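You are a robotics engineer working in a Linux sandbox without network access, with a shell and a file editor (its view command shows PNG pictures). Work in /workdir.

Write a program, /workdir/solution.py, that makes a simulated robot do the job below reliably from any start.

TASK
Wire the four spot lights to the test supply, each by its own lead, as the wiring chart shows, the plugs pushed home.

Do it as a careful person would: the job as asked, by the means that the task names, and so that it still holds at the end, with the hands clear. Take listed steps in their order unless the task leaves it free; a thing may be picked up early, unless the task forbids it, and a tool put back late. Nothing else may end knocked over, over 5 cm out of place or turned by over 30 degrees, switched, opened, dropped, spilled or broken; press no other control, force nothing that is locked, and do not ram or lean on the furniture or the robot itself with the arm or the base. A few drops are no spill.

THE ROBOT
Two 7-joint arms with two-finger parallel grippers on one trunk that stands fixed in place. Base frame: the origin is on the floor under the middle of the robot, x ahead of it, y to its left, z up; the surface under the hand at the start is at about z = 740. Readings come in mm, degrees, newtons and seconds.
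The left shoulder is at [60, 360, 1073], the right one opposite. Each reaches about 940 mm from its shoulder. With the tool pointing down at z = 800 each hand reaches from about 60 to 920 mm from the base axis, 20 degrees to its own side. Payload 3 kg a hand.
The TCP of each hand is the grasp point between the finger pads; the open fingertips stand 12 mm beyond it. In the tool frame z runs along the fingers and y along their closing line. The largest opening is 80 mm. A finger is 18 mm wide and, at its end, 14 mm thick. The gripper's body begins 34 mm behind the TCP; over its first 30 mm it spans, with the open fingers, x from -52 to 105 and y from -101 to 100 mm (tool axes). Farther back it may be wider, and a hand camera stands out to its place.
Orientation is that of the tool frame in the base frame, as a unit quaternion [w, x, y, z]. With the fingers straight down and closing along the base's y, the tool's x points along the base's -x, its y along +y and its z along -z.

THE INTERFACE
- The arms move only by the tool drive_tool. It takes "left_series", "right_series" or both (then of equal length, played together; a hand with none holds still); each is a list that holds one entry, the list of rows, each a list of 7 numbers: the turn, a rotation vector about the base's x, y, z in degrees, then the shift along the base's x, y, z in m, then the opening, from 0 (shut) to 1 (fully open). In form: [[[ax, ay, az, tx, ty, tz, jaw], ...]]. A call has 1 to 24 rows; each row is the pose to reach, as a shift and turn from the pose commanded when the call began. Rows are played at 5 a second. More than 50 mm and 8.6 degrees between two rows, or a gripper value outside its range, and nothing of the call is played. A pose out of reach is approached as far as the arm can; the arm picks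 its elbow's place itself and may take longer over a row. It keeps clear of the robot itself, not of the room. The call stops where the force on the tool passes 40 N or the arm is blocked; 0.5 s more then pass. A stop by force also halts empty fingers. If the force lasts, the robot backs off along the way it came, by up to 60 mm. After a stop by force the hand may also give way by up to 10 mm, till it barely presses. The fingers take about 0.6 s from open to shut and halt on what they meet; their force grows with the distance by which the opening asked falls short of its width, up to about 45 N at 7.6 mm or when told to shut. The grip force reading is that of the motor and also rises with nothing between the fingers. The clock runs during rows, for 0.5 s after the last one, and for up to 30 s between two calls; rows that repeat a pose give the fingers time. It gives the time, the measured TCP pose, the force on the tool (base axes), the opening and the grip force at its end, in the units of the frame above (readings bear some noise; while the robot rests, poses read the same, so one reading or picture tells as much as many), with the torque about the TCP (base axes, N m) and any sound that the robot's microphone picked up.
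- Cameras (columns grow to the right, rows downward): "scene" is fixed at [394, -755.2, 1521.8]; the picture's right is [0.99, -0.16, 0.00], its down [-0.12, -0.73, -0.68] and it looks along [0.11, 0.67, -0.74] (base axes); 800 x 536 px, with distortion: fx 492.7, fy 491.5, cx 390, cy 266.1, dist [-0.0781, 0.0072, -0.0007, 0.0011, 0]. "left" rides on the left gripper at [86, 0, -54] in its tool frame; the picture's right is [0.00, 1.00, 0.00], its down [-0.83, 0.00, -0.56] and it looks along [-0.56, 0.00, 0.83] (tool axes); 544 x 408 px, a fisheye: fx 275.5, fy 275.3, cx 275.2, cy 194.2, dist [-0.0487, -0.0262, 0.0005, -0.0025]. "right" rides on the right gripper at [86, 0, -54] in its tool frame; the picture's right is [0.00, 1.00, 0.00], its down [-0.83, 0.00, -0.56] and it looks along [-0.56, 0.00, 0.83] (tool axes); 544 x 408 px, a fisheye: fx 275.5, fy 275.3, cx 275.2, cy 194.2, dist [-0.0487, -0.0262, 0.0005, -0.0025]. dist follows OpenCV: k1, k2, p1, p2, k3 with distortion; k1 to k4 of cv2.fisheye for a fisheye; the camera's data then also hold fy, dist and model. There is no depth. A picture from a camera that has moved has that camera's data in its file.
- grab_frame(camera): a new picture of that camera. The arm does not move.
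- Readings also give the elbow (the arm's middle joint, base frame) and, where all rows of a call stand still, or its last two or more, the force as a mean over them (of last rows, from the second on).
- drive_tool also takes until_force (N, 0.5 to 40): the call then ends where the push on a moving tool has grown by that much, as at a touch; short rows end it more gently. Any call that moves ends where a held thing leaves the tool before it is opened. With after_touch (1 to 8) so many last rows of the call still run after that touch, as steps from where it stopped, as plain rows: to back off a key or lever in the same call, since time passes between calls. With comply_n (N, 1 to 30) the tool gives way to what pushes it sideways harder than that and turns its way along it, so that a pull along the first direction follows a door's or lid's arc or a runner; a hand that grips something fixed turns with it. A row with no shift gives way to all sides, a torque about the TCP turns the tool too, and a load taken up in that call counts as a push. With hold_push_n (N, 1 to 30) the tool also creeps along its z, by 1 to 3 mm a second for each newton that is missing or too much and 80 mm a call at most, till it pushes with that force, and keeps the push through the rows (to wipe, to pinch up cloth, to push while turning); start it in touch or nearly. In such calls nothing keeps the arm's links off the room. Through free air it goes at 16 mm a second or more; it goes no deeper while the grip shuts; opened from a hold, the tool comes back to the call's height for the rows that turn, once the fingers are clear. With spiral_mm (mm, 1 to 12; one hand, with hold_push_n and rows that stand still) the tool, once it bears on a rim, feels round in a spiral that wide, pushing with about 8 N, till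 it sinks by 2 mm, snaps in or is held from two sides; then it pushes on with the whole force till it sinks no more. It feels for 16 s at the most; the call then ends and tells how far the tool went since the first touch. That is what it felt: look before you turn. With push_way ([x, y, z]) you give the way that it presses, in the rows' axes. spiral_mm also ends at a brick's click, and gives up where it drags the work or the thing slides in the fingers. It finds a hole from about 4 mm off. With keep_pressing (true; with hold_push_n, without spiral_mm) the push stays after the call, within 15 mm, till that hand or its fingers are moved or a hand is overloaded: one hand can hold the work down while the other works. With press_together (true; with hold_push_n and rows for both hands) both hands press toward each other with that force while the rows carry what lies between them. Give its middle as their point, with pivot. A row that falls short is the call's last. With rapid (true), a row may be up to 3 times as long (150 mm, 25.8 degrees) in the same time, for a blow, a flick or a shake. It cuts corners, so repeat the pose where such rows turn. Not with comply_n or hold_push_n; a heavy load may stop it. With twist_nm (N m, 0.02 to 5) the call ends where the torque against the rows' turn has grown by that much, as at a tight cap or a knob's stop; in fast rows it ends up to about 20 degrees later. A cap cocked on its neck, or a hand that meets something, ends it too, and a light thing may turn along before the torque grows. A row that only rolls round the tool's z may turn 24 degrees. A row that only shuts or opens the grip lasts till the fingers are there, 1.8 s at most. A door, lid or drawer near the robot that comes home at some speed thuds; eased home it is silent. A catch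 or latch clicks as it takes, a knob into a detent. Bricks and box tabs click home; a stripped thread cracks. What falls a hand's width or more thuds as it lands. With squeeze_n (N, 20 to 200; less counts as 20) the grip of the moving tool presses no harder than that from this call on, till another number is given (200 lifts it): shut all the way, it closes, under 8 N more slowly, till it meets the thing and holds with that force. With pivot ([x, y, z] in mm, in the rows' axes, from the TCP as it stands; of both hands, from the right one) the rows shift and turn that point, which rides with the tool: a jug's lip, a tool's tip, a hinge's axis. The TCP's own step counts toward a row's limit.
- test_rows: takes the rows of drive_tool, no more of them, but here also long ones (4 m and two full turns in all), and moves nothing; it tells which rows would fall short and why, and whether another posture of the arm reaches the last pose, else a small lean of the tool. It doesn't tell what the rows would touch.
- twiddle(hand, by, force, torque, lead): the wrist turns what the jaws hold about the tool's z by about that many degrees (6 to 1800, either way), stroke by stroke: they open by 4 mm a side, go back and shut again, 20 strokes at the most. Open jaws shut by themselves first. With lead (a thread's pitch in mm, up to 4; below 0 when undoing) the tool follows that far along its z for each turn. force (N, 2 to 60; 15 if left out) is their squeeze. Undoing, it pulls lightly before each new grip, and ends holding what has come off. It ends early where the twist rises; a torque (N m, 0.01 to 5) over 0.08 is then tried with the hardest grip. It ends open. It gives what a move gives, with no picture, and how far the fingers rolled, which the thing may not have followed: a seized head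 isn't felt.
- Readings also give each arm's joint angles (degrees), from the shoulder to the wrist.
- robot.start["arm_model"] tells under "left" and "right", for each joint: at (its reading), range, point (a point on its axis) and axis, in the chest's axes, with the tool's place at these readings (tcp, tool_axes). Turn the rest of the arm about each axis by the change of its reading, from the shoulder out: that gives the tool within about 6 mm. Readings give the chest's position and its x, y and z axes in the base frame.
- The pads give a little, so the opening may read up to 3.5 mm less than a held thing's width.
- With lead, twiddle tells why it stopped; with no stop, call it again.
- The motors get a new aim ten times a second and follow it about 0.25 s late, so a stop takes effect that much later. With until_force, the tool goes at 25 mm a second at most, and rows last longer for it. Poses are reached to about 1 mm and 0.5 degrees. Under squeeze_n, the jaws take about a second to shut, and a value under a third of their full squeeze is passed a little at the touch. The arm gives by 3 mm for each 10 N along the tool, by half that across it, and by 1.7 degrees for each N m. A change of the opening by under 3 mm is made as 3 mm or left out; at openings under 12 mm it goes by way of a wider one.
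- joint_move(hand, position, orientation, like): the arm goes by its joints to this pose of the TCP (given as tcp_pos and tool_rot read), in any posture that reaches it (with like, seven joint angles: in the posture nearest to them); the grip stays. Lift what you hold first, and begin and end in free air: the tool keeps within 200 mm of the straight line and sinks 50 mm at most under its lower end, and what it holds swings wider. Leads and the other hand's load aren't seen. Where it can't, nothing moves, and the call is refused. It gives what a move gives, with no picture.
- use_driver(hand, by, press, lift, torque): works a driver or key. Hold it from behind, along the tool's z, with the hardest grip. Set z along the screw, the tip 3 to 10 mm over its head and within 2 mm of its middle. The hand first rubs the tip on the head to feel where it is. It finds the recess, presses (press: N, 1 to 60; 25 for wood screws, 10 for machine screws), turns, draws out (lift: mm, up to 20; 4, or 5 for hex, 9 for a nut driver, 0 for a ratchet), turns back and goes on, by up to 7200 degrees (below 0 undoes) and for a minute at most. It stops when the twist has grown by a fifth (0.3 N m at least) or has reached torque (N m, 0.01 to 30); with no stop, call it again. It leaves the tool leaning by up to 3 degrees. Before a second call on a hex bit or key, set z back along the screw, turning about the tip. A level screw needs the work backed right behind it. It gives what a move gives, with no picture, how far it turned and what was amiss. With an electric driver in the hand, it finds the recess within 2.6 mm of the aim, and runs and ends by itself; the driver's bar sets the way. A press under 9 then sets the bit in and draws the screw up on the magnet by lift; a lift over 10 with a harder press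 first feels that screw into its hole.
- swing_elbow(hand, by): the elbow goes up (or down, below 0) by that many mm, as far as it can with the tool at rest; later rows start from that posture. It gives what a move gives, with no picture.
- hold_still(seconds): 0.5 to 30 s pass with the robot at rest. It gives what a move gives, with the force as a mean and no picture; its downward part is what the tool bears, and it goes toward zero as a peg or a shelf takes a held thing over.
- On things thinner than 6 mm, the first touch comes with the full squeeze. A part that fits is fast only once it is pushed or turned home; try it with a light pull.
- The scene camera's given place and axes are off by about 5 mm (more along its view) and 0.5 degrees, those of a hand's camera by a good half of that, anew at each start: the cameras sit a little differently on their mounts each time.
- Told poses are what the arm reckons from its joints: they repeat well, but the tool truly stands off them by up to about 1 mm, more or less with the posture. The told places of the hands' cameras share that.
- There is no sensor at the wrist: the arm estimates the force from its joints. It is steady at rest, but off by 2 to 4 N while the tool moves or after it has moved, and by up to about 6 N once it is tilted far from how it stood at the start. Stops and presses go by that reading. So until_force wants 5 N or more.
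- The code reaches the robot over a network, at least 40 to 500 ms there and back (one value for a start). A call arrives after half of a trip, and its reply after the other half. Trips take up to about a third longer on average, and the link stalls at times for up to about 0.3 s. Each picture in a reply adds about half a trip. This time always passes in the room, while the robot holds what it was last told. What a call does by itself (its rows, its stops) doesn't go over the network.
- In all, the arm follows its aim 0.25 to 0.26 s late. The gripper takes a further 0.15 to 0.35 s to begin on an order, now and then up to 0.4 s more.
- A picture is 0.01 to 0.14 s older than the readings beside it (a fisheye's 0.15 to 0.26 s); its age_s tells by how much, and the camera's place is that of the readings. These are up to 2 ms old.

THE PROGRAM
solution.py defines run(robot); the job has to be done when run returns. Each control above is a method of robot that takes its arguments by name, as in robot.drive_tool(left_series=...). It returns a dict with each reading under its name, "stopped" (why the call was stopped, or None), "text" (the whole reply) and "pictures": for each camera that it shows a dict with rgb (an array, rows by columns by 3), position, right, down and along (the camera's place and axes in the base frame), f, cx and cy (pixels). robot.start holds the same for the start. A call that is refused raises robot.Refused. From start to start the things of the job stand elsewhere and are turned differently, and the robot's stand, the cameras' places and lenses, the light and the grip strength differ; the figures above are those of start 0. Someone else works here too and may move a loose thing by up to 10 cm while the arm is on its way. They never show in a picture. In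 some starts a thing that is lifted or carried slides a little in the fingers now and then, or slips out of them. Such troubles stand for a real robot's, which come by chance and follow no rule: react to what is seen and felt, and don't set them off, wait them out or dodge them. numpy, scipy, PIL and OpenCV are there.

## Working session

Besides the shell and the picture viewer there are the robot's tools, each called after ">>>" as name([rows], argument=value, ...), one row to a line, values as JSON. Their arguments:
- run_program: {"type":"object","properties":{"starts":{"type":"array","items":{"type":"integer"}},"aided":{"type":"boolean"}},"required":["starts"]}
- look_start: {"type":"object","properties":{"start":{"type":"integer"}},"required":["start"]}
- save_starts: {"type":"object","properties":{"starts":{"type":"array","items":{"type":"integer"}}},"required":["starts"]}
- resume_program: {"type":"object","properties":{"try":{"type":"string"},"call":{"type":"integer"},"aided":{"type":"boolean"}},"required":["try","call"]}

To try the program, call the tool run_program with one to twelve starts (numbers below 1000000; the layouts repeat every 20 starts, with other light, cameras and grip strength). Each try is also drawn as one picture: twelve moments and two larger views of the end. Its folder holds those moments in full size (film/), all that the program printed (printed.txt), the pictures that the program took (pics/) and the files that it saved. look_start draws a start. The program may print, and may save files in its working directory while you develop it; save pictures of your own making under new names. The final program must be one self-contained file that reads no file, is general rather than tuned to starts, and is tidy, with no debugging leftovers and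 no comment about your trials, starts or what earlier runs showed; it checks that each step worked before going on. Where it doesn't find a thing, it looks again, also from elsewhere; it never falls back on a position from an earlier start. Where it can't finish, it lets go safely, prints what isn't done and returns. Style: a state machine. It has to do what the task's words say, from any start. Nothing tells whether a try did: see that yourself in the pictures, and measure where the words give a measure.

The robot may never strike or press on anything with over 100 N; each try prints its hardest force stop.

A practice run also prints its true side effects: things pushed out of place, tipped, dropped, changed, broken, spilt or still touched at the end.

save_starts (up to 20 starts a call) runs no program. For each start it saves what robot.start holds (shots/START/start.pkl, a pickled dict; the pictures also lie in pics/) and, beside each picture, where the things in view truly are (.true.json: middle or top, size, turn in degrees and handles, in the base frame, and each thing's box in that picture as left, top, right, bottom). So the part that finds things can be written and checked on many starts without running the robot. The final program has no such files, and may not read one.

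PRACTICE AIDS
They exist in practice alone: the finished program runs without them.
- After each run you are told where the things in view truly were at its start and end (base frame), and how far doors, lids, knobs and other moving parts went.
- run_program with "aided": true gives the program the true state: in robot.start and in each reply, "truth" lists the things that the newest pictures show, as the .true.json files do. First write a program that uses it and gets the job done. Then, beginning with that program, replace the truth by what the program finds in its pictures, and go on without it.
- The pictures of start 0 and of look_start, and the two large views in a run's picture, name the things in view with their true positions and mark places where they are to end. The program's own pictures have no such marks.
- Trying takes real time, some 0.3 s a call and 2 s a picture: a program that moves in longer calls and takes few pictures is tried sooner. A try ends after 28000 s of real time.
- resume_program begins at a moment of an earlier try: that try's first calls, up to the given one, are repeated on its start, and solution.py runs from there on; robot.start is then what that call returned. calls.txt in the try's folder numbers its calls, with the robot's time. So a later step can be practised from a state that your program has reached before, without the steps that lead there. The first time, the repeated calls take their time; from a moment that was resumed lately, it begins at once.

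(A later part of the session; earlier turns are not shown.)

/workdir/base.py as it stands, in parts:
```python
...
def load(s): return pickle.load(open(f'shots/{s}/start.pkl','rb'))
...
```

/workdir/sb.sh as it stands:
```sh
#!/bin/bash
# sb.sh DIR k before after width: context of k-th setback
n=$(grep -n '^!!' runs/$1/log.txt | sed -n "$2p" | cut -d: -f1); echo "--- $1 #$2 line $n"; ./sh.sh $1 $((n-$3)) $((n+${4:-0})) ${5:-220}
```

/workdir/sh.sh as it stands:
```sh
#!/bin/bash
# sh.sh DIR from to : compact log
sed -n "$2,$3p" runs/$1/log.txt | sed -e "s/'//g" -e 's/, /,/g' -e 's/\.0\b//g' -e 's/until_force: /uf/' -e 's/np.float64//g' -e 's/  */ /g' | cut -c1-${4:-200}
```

>>> run_program(starts=[125,130,136,118,124,131,132,127])

```text
start 125: the program ran to its end; ended at 489 s after 289 calls; force stops 8, the hardest at 116 N; side effects: none; picture: runs/017_start125/film.png
truly, at the start (base frame, mm): red lead middle [500.0, -171.0, 743.0]; red plug middle [558.0, 63.0, 747.0], turned -5.0 degrees; red plug middle [443.0, -405.0, 747.0], turned -4.0 degrees; blue lead middle [490.0, -2.0, 743.0]; blue plug middle [500.0, 227.0, 747.0], turned 15.0 degrees; blue plug middle [479.0, -230.0, 747.0], turned 16.0 degrees; yellow lead middle [339.0, -39.0, 743.0]; yellow plug middle [339.0, 202.0, 747.0], turned 36.0 degrees; yellow plug middle [339.0, -280.0, 747.0], turned 12.0 degrees; green lead middle [387.0, 44.0, 743.0]; green plug middle [338.0, 267.0, 747.0], turned 85.0 degrees; green plug middle [411.0, -185.0, 747.0], turned 42.0 degrees; green stick lamp middle [544.0, 411.0, 803.0], turned -170.0 degrees; red stick lamp middle [480.0, 411.0, 803.0], turned -130.0 degrees; green stick lamp middle [416.0, 411.0, 803.0], turned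 30.0 degrees; wiring chart middle [763.0, -44.0, 908.0], turned -91.0 degrees
truly, at the end (base frame, mm): red lead middle [426.0, -135.0, 749.0]; red plug middle [389.0, 80.0, 747.0], turned 67.0 degrees; blue lead middle [452.0, 43.0, 761.0]; blue plug middle [559.0, 159.0, 780.0], turned 80.0 degrees; blue plug middle [561.0, -65.0, 780.0], turned -45.0 degrees; yellow lead middle [499.0, -97.0, 772.0]; yellow plug middle [561.0, 110.0, 780.0], turned -77.0 degrees; yellow plug middle [561.0, -311.0, 780.0], turned -162.0 degrees; green lead middle [449.0, -46.0, 759.0]; green plug middle [561.0, 60.0, 780.0], turned 94.0 degrees; green plug middle [561.0, -147.0, 780.0], turned -60.0 degrees; green stick lamp middle [414.0, 411.0, 803.0], turned 30.0 degrees; red stick lamp middle [415.0, 475.0, 803.0], turned 149.0 degrees; red stick lamp middle [473.0, 407.0, 804.0], turned -133.0 degrees; red stick lamp middle [477.0, 479.0, 803.0], turned -88.0 degrees; green stick lamp middle [416.0, 539.0, 803.0], turned -50.0 degrees
grasp: the red plug is not properly between the fingers
approach: the left hand did not get through
grasp: the red plug is not properly between the fingers
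approach: the left hand did not get through
approach: the left hand did not get through
approach: the left hand did not get through
approach: the left hand did not get through
approach: the left hand did not get through
approach: the left hand did not get through
Not plugged in: the red lead at the supply

start 130: the program ran to its end; ended at 406 s after 218 calls; force stops 0; side effects: none; picture: runs/017_start130/film.png
truly, at the start (base frame, mm): red lead middle [491.0, -204.0, 744.0]; red plug middle [516.0, 35.0, 747.0], turned 4.0 degrees; red plug middle [470.0, -443.0, 747.0], turned -180.0 degrees; blue lead middle [466.0, -147.0, 757.0]; blue plug middle [458.0, 78.0, 747.0], turned 0.0 degrees; blue plug middle [513.0, -366.0, 747.0], turned -158.0 degrees; yellow lead middle [341.0, -73.0, 743.0]; yellow plug middle [362.0, 165.0, 747.0], turned -1.0 degrees; yellow plug middle [293.0, -307.0, 747.0], turned -17.0 degrees; green lead middle [348.0, -118.0, 743.0]; green plug middle [309.0, 105.0, 747.0], turned 16.0 degrees; green plug middle [413.0, -336.0, 747.0], turned -149.0 degrees; wiring chart middle [819.0, -175.0, 908.0], turned -87.0 degrees; green stick lamp middle [544.0, 311.0, 803.0], turned -170.0 degrees; red stick lamp middle [480.0, 311.0, 803.0], turned -130.0 degrees; green stick lamp middle [416.0, 311.0, 803.0], turned 30.0 degrees
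truly, at the end (base frame, mm): red lead middle [510.0, -105.0, 770.0]; red plug middle [560.0, 109.0, 780.0], turned -73.0 degrees; red plug middle [560.0, -328.0, 780.0], turned -25.0 degrees; blue lead middle [464.0, -50.0, 759.0]; blue plug middle [561.0, 60.0, 780.0], turned -120.0 degrees; blue plug middle [561.0, -165.0, 781.0], turned -178.0 degrees; yellow lead middle [499.0, -197.0, 774.0]; yellow plug middle [560.0, 9.0, 780.0], turned -96.0 degrees; yellow plug middle [561.0, -411.0, 781.0], turned -12.0 degrees; green lead middle [450.0, -143.0, 757.0]; green plug middle [561.0, -40.0, 780.0], turned 26.0 degrees; green plug middle [561.0, -247.0, 780.0], turned 50.0 degrees; green stick lamp middle [416.0, 439.0, 803.0], turned -50.0 degrees; red stick lamp middle [416.0, 375.0, 803.0], turned 150.0 degrees; green stick lamp middle [480.0, 439.0, 803.0], turned 110.0 degrees; red stick lamp middle [480.0, 375.0, 803.0], turned -90.0 degrees
All four lamps are wired as the chart shows.

start 136: the program ran to its end; ended at 446 s after 207 calls; force stops 0; side effects: none; picture: runs/017_start136/film.png
truly, at the start (base frame, mm): red lead middle [511.0, -122.0, 743.0]; red plug middle [570.0, 112.0, 747.0], turned -6.0 degrees; red plug middle [445.0, -352.0, 747.0], turned -5.0 degrees; blue lead middle [553.0, -29.0, 743.0]; blue plug middle [544.0, 199.0, 747.0], turned 28.0 degrees; blue plug middle [580.0, -257.0, 747.0], turned 31.0 degrees; yellow lead middle [370.0, -141.0, 743.0]; yellow plug middle [363.0, 99.0, 747.0], turned 9.0 degrees; yellow plug middle [378.0, -382.0, 747.0], turned 11.0 degrees; green lead middle [478.0, -147.0, 743.0]; green plug middle [465.0, 82.0, 747.0], turned 25.0 degrees; green plug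 middle [490.0, -376.0, 747.0], turned -177.0 degrees; wiring chart middle [826.0, 27.0, 908.0], turned -93.0 degrees; green stick lamp middle [594.0, 361.0, 803.0], turned -170.0 degrees; red stick lamp middle [530.0, 361.0, 803.0], turned -130.0 degrees; red stick lamp middle [594.0, 425.0, 803.0], turned -10.0 degrees
truly, at the end (base frame, mm): red lead middle [559.0, -57.0, 768.0]; red plug middle [610.0, 159.0, 780.0], turned 58.0 degrees; red plug middle [611.0, -278.0, 780.0], turned -96.0 degrees; blue lead middle [503.0, -3.0, 756.0]; blue plug middle [611.0, 110.0, 780.0], turned 14.0 degrees; blue plug middle [611.0, -115.0, 780.0], turned -24.0 degrees; yellow lead middle [548.0, -146.0, 771.0]; yellow plug middle [611.0, 60.0, 780.0], turned 60.0 degrees; yellow plug middle [611.0, -361.0, 780.0], turned 10.0 degrees; green lead middle [531.0, -116.0, 759.0]; green plug middle [611.0, 10.0, 780.0], turned 47.0 degrees; green plug middle [611.0, -197.0, 780.0], turned 58.0 degrees; guard nut middle [405.0, -605.0, 746.0], turned -90.0 degrees; fan motor middle [390.0, -700.0, 797.0], turned -82.0 degrees; green stick lamp middle [594.0, 361.0, 803.0], turned -170.0 degrees; lamp carrier middle [530.0, 425.0, 754.0], turned -90.0 degrees
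All four lamps are wired as the chart shows.

start 118: the program ran to its end; ended at 429 s after 194 calls; force stops 0; side effects: none; picture: runs/017_start118/film.png
truly, at the start (base frame, mm): red lead middle [454.0, 60.0, 743.0]; red plug middle [475.0, 300.0, 747.0], turned -5.0 degrees; red plug middle [429.0, -180.0, 747.0], turned 19.0 degrees; blue lead middle [568.0, 37.0, 743.0]; blue plug middle [556.0, 266.0, 747.0], turned 20.0 degrees; blue plug middle [581.0, -191.0, 747.0], turned 22.0 degrees; yellow lead middle [339.0, -7.0, 743.0]; yellow plug middle [354.0, 233.0, 747.0], turned 4.0 degrees; yellow plug middle [325.0, -247.0, 747.0], turned 6.0 degrees; green lead middle [440.0, 55.0, 743.0]; green plug middle [417.0, 282.0, 747.0], turned 23.0 degrees; green plug middle [466.0, -172.0, 747.0], turned -172.0 degrees; red stick lamp middle [530.0, 461.0, 803.0], turned -130.0 degrees; green stick lamp middle [594.0, 461.0, 803.0], turned -170.0 degrees; green stick lamp middle [466.0, 461.0, 803.0], turned 30.0 degrees; red stick lamp middle [530.0, 525.0, 803.0], turned -90.0 degrees
truly, at the end (base frame, mm): red lead middle [555.0, 44.0, 772.0]; red plug middle [610.0, 259.0, 780.0], turned 86.0 degrees; red plug middle [611.0, -178.0, 780.0], turned 140.0 degrees; blue lead middle [506.0, 90.0, 755.0]; blue plug middle [611.0, 210.0, 780.0], turned -87.0 degrees; blue plug middle [611.0, -15.0, 780.0], turned 103.0 degrees; yellow lead middle [550.0, -46.0, 775.0]; yellow plug middle [611.0, 160.0, 780.0], turned 75.0 degrees; yellow plug middle [611.0, -261.0, 780.0], turned -152.0 degrees; green lead middle [528.0, -11.0, 762.0]; green plug middle [611.0, 110.0, 780.0], turned 11.0 degrees; green plug middle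 [611.0, -97.0, 780.0], turned 105.0 degrees; green stick lamp middle [466.0, 461.0, 803.0], turned 30.0 degrees; red stick lamp middle [466.0, 525.0, 803.0], turned 150.0 degrees; fan motor middle [390.0, -600.0, 797.0], turned -82.0 degrees; red stick lamp middle [530.0, 461.0, 803.0], turned -130.0 degrees
All four lamps are wired as the chart shows.

start 124: the program ran to its end; ended at 749 s after 428 calls; force stops 20, the hardest at 73 N; side effects: none; picture: runs/017_start124/film.png
truly, at the start (base frame, mm): red lead middle [444.0, -206.0, 743.0]; red plug middle [417.0, 34.0, 747.0], turned 16.0 degrees; red plug middle [471.0, -445.0, 747.0], turned 16.0 degrees; blue lead middle [535.0, -85.0, 744.0]; blue plug middle [540.0, 141.0, 747.0], turned 0.0 degrees; blue plug middle [531.0, -309.0, 747.0], turned -87.0 degrees; yellow lead middle [389.0, -71.0, 743.0]; yellow plug middle [386.0, 170.0, 747.0], turned 8.0 degrees; yellow plug middle [391.0, -311.0, 747.0], turned 10.0 degrees; green lead middle [523.0, -217.0, 744.0]; green plug middle [528.0, 6.0, 747.0], turned -87.0 degrees; green plug middle [526.0, -441.0, 747.0], turned 8.0 degrees; wiring chart middle [805.0, -52.0, 908.0], turned -97.0 degrees; green stick lamp middle [544.0, 361.0, 803.0], turned -170.0 degrees; bowl guard middle [520.0, -620.0, 759.0], turned -90.0 degrees; red stick lamp middle [480.0, 361.0, 803.0], turned -130.0 degrees
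truly, at the end (base frame, mm): red lead middle [511.0, -55.0, 770.0]; red plug middle [560.0, 159.0, 780.0], turned 88.0 degrees; red plug middle [561.0, -278.0, 780.0], turned -121.0 degrees; blue lead middle [516.0, -38.0, 754.0]; blue plug middle [560.0, 110.0, 779.0], turned -13.0 degrees; blue plug middle [561.0, -115.0, 780.0], turned 160.0 degrees; yellow lead middle [499.0, -145.0, 761.0]; yellow plug middle [561.0, 59.0, 780.0], turned 86.0 degrees; yellow plug middle [561.0, -360.0, 780.0], turned -178.0 degrees; green lead middle [534.0, -132.0, 751.0]; green plug middle [487.0, -97.0, 759.0], turned 0.0 degrees; green plug middle [561.0, -196.0, 780.0], turned 172.0 degrees; red stick lamp middle [475.0, 358.0, 803.0], turned -132.0 degrees; red stick lamp middle [549.0, 425.0, 803.0], turned -9.0 degrees; green stick lamp middle [544.0, 361.0, 803.0], turned -170.0 degrees; guard nut middle [355.0, -605.0, 746.0], turned -90.0 degrees
approach: the left hand did not get through
approach: the left hand did not get through
approach: the left hand did not get through
approach: the left hand did not get through
approach: the left hand did not get through
approach: the left hand did not get through
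approach: the left hand did not get through
approach: the left hand did not get through
approach: the left hand did not get through
approach: the left hand did not get through
approach: the left hand did not get through
approach: the left hand did not get through
approach: the left hand did not get through
approach: the left hand did not get through
approach: the left hand did not get through
approach: the left hand did not get through
approach: the left hand did not get through
approach: the left hand did not get through
approach: the left hand did not get through
approach: the left hand did not get through
Not plugged in: the green lead at the supply

start 131: the program ran to its end; ended at 451 s after 227 calls; force stops 0; side effects: none; picture: runs/017_start131/film.png
truly, at the start (base frame, mm): red lead middle [390.0, -157.0, 743.0]; red plug middle [360.0, 82.0, 747.0], turned -82.0 degrees; red plug middle [418.0, -396.0, 747.0], turned 19.0 degrees; blue lead middle [520.0, -117.0, 744.0]; blue plug middle [545.0, 110.0, 747.0], turned 12.0 degrees; blue plug middle [499.0, -344.0, 747.0], turned 178.0 degrees; yellow lead middle [339.0, -81.0, 743.0]; yellow plug middle [378.0, 157.0, 747.0], turned 17.0 degrees; yellow plug middle [300.0, -319.0, 747.0], turned -99.0 degrees; green lead middle [513.0, -60.0, 744.0]; green plug middle [456.0, 160.0, 747.0], turned 5.0 degrees; green plug middle [562.0, -282.0, 747.0], turned 20.0 degrees; green stick lamp middle [544.0, 361.0, 803.0], turned -170.0 degrees; red stick lamp middle [480.0, 361.0, 803.0], turned -130.0 degrees; red stick lamp middle [544.0, 425.0, 803.0], turned -10.0 degrees; red stick lamp middle [480.0, 425.0, 803.0], turned -90.0 degrees
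truly, at the end (base frame, mm): red lead middle [511.0, -56.0, 778.0]; red plug middle [560.0, 159.0, 780.0], turned -67.0 degrees; red plug middle [561.0, -278.0, 780.0], turned 132.0 degrees; blue lead middle [453.0, -2.0, 757.0]; blue plug middle [561.0, 110.0, 780.0], turned -3.0 degrees; blue plug middle [561.0, -115.0, 780.0], turned 9.0 degrees; yellow lead middle [497.0, -147.0, 773.0]; yellow plug middle [560.0, 59.0, 780.0], turned -89.0 degrees; yellow plug middle [561.0, -361.0, 780.0], turned 84.0 degrees; green lead middle [452.0, -99.0, 756.0]; green plug middle [560.0, 10.0, 780.0], turned 176.0 degrees; green plug middle [561.0, -197.0, 780.0], turned -178.0 degrees; red stick lamp middle [416.0, 425.0, 803.0], turned 150.0 degrees; green stick lamp middle [416.0, 361.0, 803.0], turned 30.0 degrees; green stick lamp middle [416.0, 489.0, 803.0], turned -50.0 degrees; red stick lamp middle [480.0, 425.0, 803.0], turned -90.0 degrees
All four lamps are wired as the chart shows.

start 132: the program ran to its end; ended at 480 s after 249 calls; force stops 0; side effects: none; picture: runs/017_start132/film.png
truly, at the start (base frame, mm): red lead middle [408.0, -154.0, 743.0]; red plug middle [389.0, 87.0, 747.0], turned 14.0 degrees; red plug middle [427.0, -393.0, 747.0], turned 14.0 degrees; blue lead middle [545.0, -143.0, 743.0]; blue plug middle [529.0, 85.0, 747.0], turned 22.0 degrees; blue plug middle [562.0, -372.0, 747.0], turned 23.0 degrees; yellow lead middle [341.0, -158.0, 743.0]; yellow plug middle [305.0, 80.0, 747.0], turned 16.0 degrees; yellow plug middle [377.0, -396.0, 747.0], turned 18.0 degrees; green lead middle [489.0, -50.0, 743.0]; green plug middle [473.0, 178.0, 747.0], turned 21.0 degrees; green plug middle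 [505.0, -278.0, 747.0], turned 18.0 degrees; green stick lamp middle [544.0, 361.0, 803.0], turned -170.0 degrees; red stick lamp middle [480.0, 361.0, 803.0], turned -130.0 degrees; wiring chart middle [805.0, -28.0, 908.0], turned -86.0 degrees; bowl guard middle [520.0, -620.0, 759.0], turned -90.0 degrees
truly, at the end (base frame, mm): red lead middle [504.0, -56.0, 770.0]; red plug middle [560.0, 159.0, 780.0], turned 47.0 degrees; red plug middle [561.0, -278.0, 780.0], turned -95.0 degrees; blue lead middle [481.0, -29.0, 762.0]; blue plug middle [561.0, 110.0, 780.0], turned 12.0 degrees; blue plug middle [561.0, -115.0, 780.0], turned 92.0 degrees; yellow lead middle [499.0, -146.0, 768.0]; yellow plug middle [561.0, 60.0, 780.0], turned 16.0 degrees; yellow plug middle [561.0, -361.0, 780.0], turned -44.0 degrees; green lead middle [473.0, -90.0, 760.0]; green plug middle [560.0, 10.0, 780.0], turned 140.0 degrees; green plug middle [561.0, -197.0, 780.0], turned -74.0 degrees; red stick lamp middle [544.0, 425.0, 803.0], turned -10.0 degrees; guard nut middle [355.0, -605.0, 746.0], turned -90.0 degrees; fan motor middle [340.0, -700.0, 797.0], turned -82.0 degrees; bowl guard middle [520.0, -620.0, 759.0], turned -90.0 degrees
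All four lamps are wired as the chart shows.

start 127: the program ran to its end; ended at 383 s after 193 calls; force stops 0; side effects: none; picture: runs/017_start127/film.png
truly, at the start (base frame, mm): red lead middle [370.0, -268.0, 744.0]; red plug middle [363.0, -30.0, 747.0], turned -83.0 degrees; red plug middle [370.0, -506.0, 747.0], turned -24.0 degrees; blue lead middle [451.0, -168.0, 743.0]; blue plug middle [393.0, 54.0, 747.0], turned 32.0 degrees; blue plug middle [510.0, -389.0, 747.0], turned 34.0 degrees; yellow lead middle [291.0, -155.0, 743.0]; yellow plug middle [274.0, 85.0, 747.0], turned 12.0 degrees; yellow plug middle [309.0, -395.0, 747.0], turned 13.0 degrees; green lead middle [385.0, -139.0, 743.0]; green plug middle [355.0, 87.0, 747.0], turned -57.0 degrees; green plug middle [413.0, -366.0, 747.0], turned 57.0 degrees; green stick lamp middle [544.0, 261.0, 803.0], turned -170.0 degrees; wiring chart middle [798.0, -230.0, 908.0], turned -99.0 degrees; red stick lamp middle [480.0, 261.0, 803.0], turned -130.0 degrees; red stick lamp middle [544.0, 325.0, 803.0], turned -10.0 degrees
truly, at the end (base frame, mm): red lead middle [509.0, -156.0, 775.0]; red plug middle [560.0, 59.0, 780.0], turned -82.0 degrees; red plug middle [561.0, -378.0, 780.0], turned -96.0 degrees; blue lead middle [454.0, -108.0, 756.0]; blue plug middle [561.0, 10.0, 780.0], turned 79.0 degrees; blue plug middle [561.0, -215.0, 780.0], turned -111.0 degrees; yellow lead middle [493.0, -246.0, 782.0]; yellow plug middle [561.0, -41.0, 780.0], turned -87.0 degrees; yellow plug middle [561.0, -460.0, 780.0], turned 164.0 degrees; green lead middle [484.0, -234.0, 772.0]; green plug middle [561.0, -90.0, 779.0], turned 0.0 degrees; green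 plug middle [561.0, -297.0, 780.0], turned 152.0 degrees; guard nut middle [355.0, -705.0, 746.0], turned -90.0 degrees; bowl guard middle [520.0, -720.0, 759.0], turned -90.0 degrees; fan motor middle [340.0, -800.0, 797.0], turned -82.0 degrees
All four lamps are wired as the chart shows.
```

```bash
cd /workdir && ./sb.sh 017_start125 1 34 24 200 | grep -v "^==" | sed -E 's/j \[[^]]*\]//' | cut -c1-190
```

```text
--- 017_start125 #1 line 141
hover [([444.9,214.5,747],98,0.13,[0.7,-1.4,0],)]
plan blue cost -0 0 20 [1,0,11]
 .l t118 [446.3,202,780.1] h97.7 t19.8 F [0,-1,1] g 24.8  e224 
 .l t120 [445.2,210.6,756.7] h98.3 t20.3 F [0,0,1] g 24.8  e223 {uf8} 
 .l t121 [445.3,210.7,756.9] h98.2 t20.2 F [0,0,1] g 13.3  e223 
 .l t125 [497.5,160.2,812.8] h0.3 t19.9 F [-2,1,3] g 13.3  e249 
 shot 24 left
held blue ahead 0.2 pitch -2.2 bleed -0.45 
 .l t127 [540.4,160.7,790.2] h-0.3 t22 F [0,1,2] g 13.3  e245 
 .l t130 [555.5,160.1,789.2] h-0.1 t21.8 F [-2,-1,2] g 13.3  e243 {uf22} TOUCH [heard: snap]
short 1.1
 .l t132 [555.8,160.7,790.1] h0.4 t22.1 F [-1,-1,2] g 25.3  e243 
 .l t134 [544.8,161.6,886.1] h0.7 t22.5 F [0,1,0] g 25.3  e234 
 .l t137 [404.6,134.7,945] h90.4 t20.1 F [-1,0,1] g 25.3  e174 
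 .l t138 [404.9,134.6,945.5] h90.2 t20 F [0,0,1] g 25.3  e232 joint_move 
 shot 25 left
found [(yellow,[236,67],89,0.15,),(green,[237,133],99,0.16,),(red,[135,-73],101,0.26,)]
 .l t140 [405,25.6,944.5] h90.5 t20.4 F [-1,0,2] g 25.3  e203 
 shot 26 left
found [(yellow,[236,67],89,0.15,),(green,[237,133],99,0.16,),(green,[166,-322],-83,0.2,),(red,[135,-72],101,0.22,)]
 .l t142 [444.6,42.8,802.4] h101.3 t19.7 F [-2,-2,2] g 25.3  e208 
 shot 27 left
hover [([440.1,62.8,747],103,0.17,[-0.4,0,0],)]
plan red cost 5.6 0 20 [-0,0,14]
 .l t144 [442.4,50.3,783.3] h102.4 t20.1 F [-3,0,0] g 25.3  e209 
 .l t145 [440.8,59.5,760.7] h102.4 t19.7 F [-1,-2,2] g 25.3  e212 {uf8} 
 .l t146 [447.6,54.5,799.1] h102.5 t19 F [-3,2,7] g 11.2  e208 stopped in row 1 (left hand): the force on the tool passed its limit at 116 N (the readings are from after the 
!! SETBACK in GRASP the red plug is not properly between the fingers
 .l t149 [448.8,51.9,814] h102.5 t18.8 F [0,0,1] g 25.2  e207 
 .l t150 [451,42.7,885] h102.5 t18.7 F [0,0,1] g 25.2  e204 
 .l t152 [404.8,134.3,945.4] h90.3 t19.9 F [-1,-1,1] g 25.2  e222 
 shot 28 left
found [(yellow,[238,70],90,0.15,),(green,[240,135],99,0.15,),(red,[117,-55],86,0.32,)]
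 .l t154 [404.8,24.7,945.1] h90.2 t20.2 F [-2,1,2] g 25.2  e197 
 shot 29 left
found [(yellow,[238,70],90,0.15,),(green,[240,135],99,0.15,),(green,[165,-322],-83,0.2,),(red,[117,-55],86,0.32,)]
 .l t157 [404.1,244.6,944.7] h90.4 t19.9 F [-2,-1,2] g 25.2  e249 
 shot 30 left
found [(red,[64,313],34,0.04,),(yellow,[238,70],90,0.15,),(green,[240,135],99,0.15,),(green,[165,-322],-83,0.2,),(red,[117,-55],86,0.32,)]
 .l t161 [495.1,436.9,832.1] h33.8 t20.2 F [-1,0,3] g 25.2  e301 stopped in row 11 (left hand): the force on the tool passed its limit at 40 N (the readings are from afte
!! SETBACK in APPROACH the left hand did not get through
 .l t163 [485.8,431.2,884.9] h33.8 t20.2 F [1,1,2] g 25.2  e298 
 .l t166 [404.8,135.2,945.2] h90.4 t20 F [0,0,1] g 25.2  e232 
 shot 31 left
found [(green,[237,133],99,0.15,),(yellow,[236,68],89,0.15,),(red,[115,-57],86,0.32,)]
 .l t169 [405.4,25.4,944.8] h90 t20.1 F [-2,0,2] g 25.2  e205 
 shot 32 left
```

```bash
cd /workdir && ./sb.sh 017_start124 1 16 2 230 | grep -v "^==" | sed -E 's/j \[[^]]*\]//' | cut -c1-220
```

```text
--- 017_start124 #1 line 115
found [(yellow,[189,85],89,0.15,),(blue,[128,34],86,0.15,),(red,[160,-52],76,0.17,)]
 .l t116 [404.3,-25.2,944.3] h90 t20 F [1,-1,0] g 24.8  e196 
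 shot 22 left
found [(green,[214,-184],143,0.14,),(red,[160,-51],78,0.14,),(yellow,[189,85],89,0.15,),(blue,[127,33],86,0.15,)]
 .l t120 [406,193.6,945.5] h89.7 t19.9 F [0,-1,-1] g 24.8  e247 
 shot 23 left
found [(red,[63,312],33,0.04,),(green,[214,-184],143,0.14,),(red,[160,-51],78,0.14,),(yellow,[189,85],89,0.15,),(blue,[127,33],86,0.15,)]
 .l t125 [484.6,84.3,945.6] h179.4 t-0.1 F [2,0,0] g 24.8  e207 
 .l t126 [485.3,83.5,944.6] h180 t-0.1 F [1,-1,0] g 24.8  e247 joint_move 
 shot 24 left
found [(red,[63,312],33,0.04,),(blue,[129,34],86,0.13,),(green,[214,-184],143,0.14,),(red,[160,-51],78,0.14,),(yellow,[189,85],89,0.15,)]
 .l t129 [344.6,85.4,945.4] h149.4 t-0.3 F [0,-1,0] g 24.8  e273 
 shot 25 left
found [(red,[63,312],33,0.04,),(green,[109,355],-140,0.08,),(red,[20,351],-130,0.09,),(blue,[129,34],86,0.13,),(green,[214,-184],143,0.14,),(red,[160,-51],78,0.14,),(yellow,[189,85],89,0.15,)]
 .l t134 [482.8,452.9,869.2] h220.7 t21.2 F [2,-1,4] g 24.8  e281 stopped in row 12 (left hand): the force on the tool passed its limit at 40 N (the readings are from after the 
!! SETBACK in APPROACH the left hand did not get through
 .l t136 [490.4,459.6,896.2] h220.7 t20.9 F [1,-1,0] g 24.8  e275 
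```

```bash
cd /workdir && python3 - <<'E'
import pickle,cv2,numpy as np
ims=[]
for n,box,sc in ((27,(150,60,400,330),2),(25,(150,130,400,400),2),(28,(150,130,400,400),2)):
    im=pickle.load(open(f'/workdir/runs/017_start125/v{n:03d}.pkl','rb'))['picture']['rgb'][:,:,::-1]
    im=np.clip(im.astype(float)*130/np.median(im),0,255).astype(np.uint8)[box[1]:box[3],box[0]:box[2]]
    ims.append(cv2.resize(im,None,fx=sc,fy=sc,interpolation=cv2.INTER_CUBIC))
cv2.imwrite('/workdir/v/a.png',np.hstack(ims))
E
grep -n "116 N" runs/017_start125/log.txt | cut -c150-700; ./sh.sh 017_start125 52 100 200 | grep -E "^found|^plan|^spot|^hover"
```

```text
 the tool passed its limit at 116 N (the readings are from after the 
found [(blue,[93,-42],-94,0.16,),(red,[131,-218],-105,0.16,),(yellow,[235,-92],-93,0.16,),(green,[163,5],-83,0.18,)]
found [(green,[237,134],99,0.15,),(blue,[73,94],85,0.15,),(yellow,[236,68],89,0.15,),(red,[15,-73],72,0.17,)]
hover [([557.4,63.3,747],76,0.12,[-2.3,0.4,0],)]
plan red cost 5.6 -83 30 [0,0,16]
hover [([557.3,63.3,747],75,0.12,[-0.1,0,0],)]
plan red cost 5 -83 30 [0,0,16]
spot [134,-74,751]
found [(yellow,[236,69],89,0.15,),(green,[237,133],99,0.15,),(blue,[73,93],85,0.16,),(red,[134,-74],105,0.19,)]
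hover [([500,227.7,747],88,0.12,[-1.2,-0.6,0],)]
plan blue cost 3.1 -90 20 [0,0,16]
spot [128,78,751]
```

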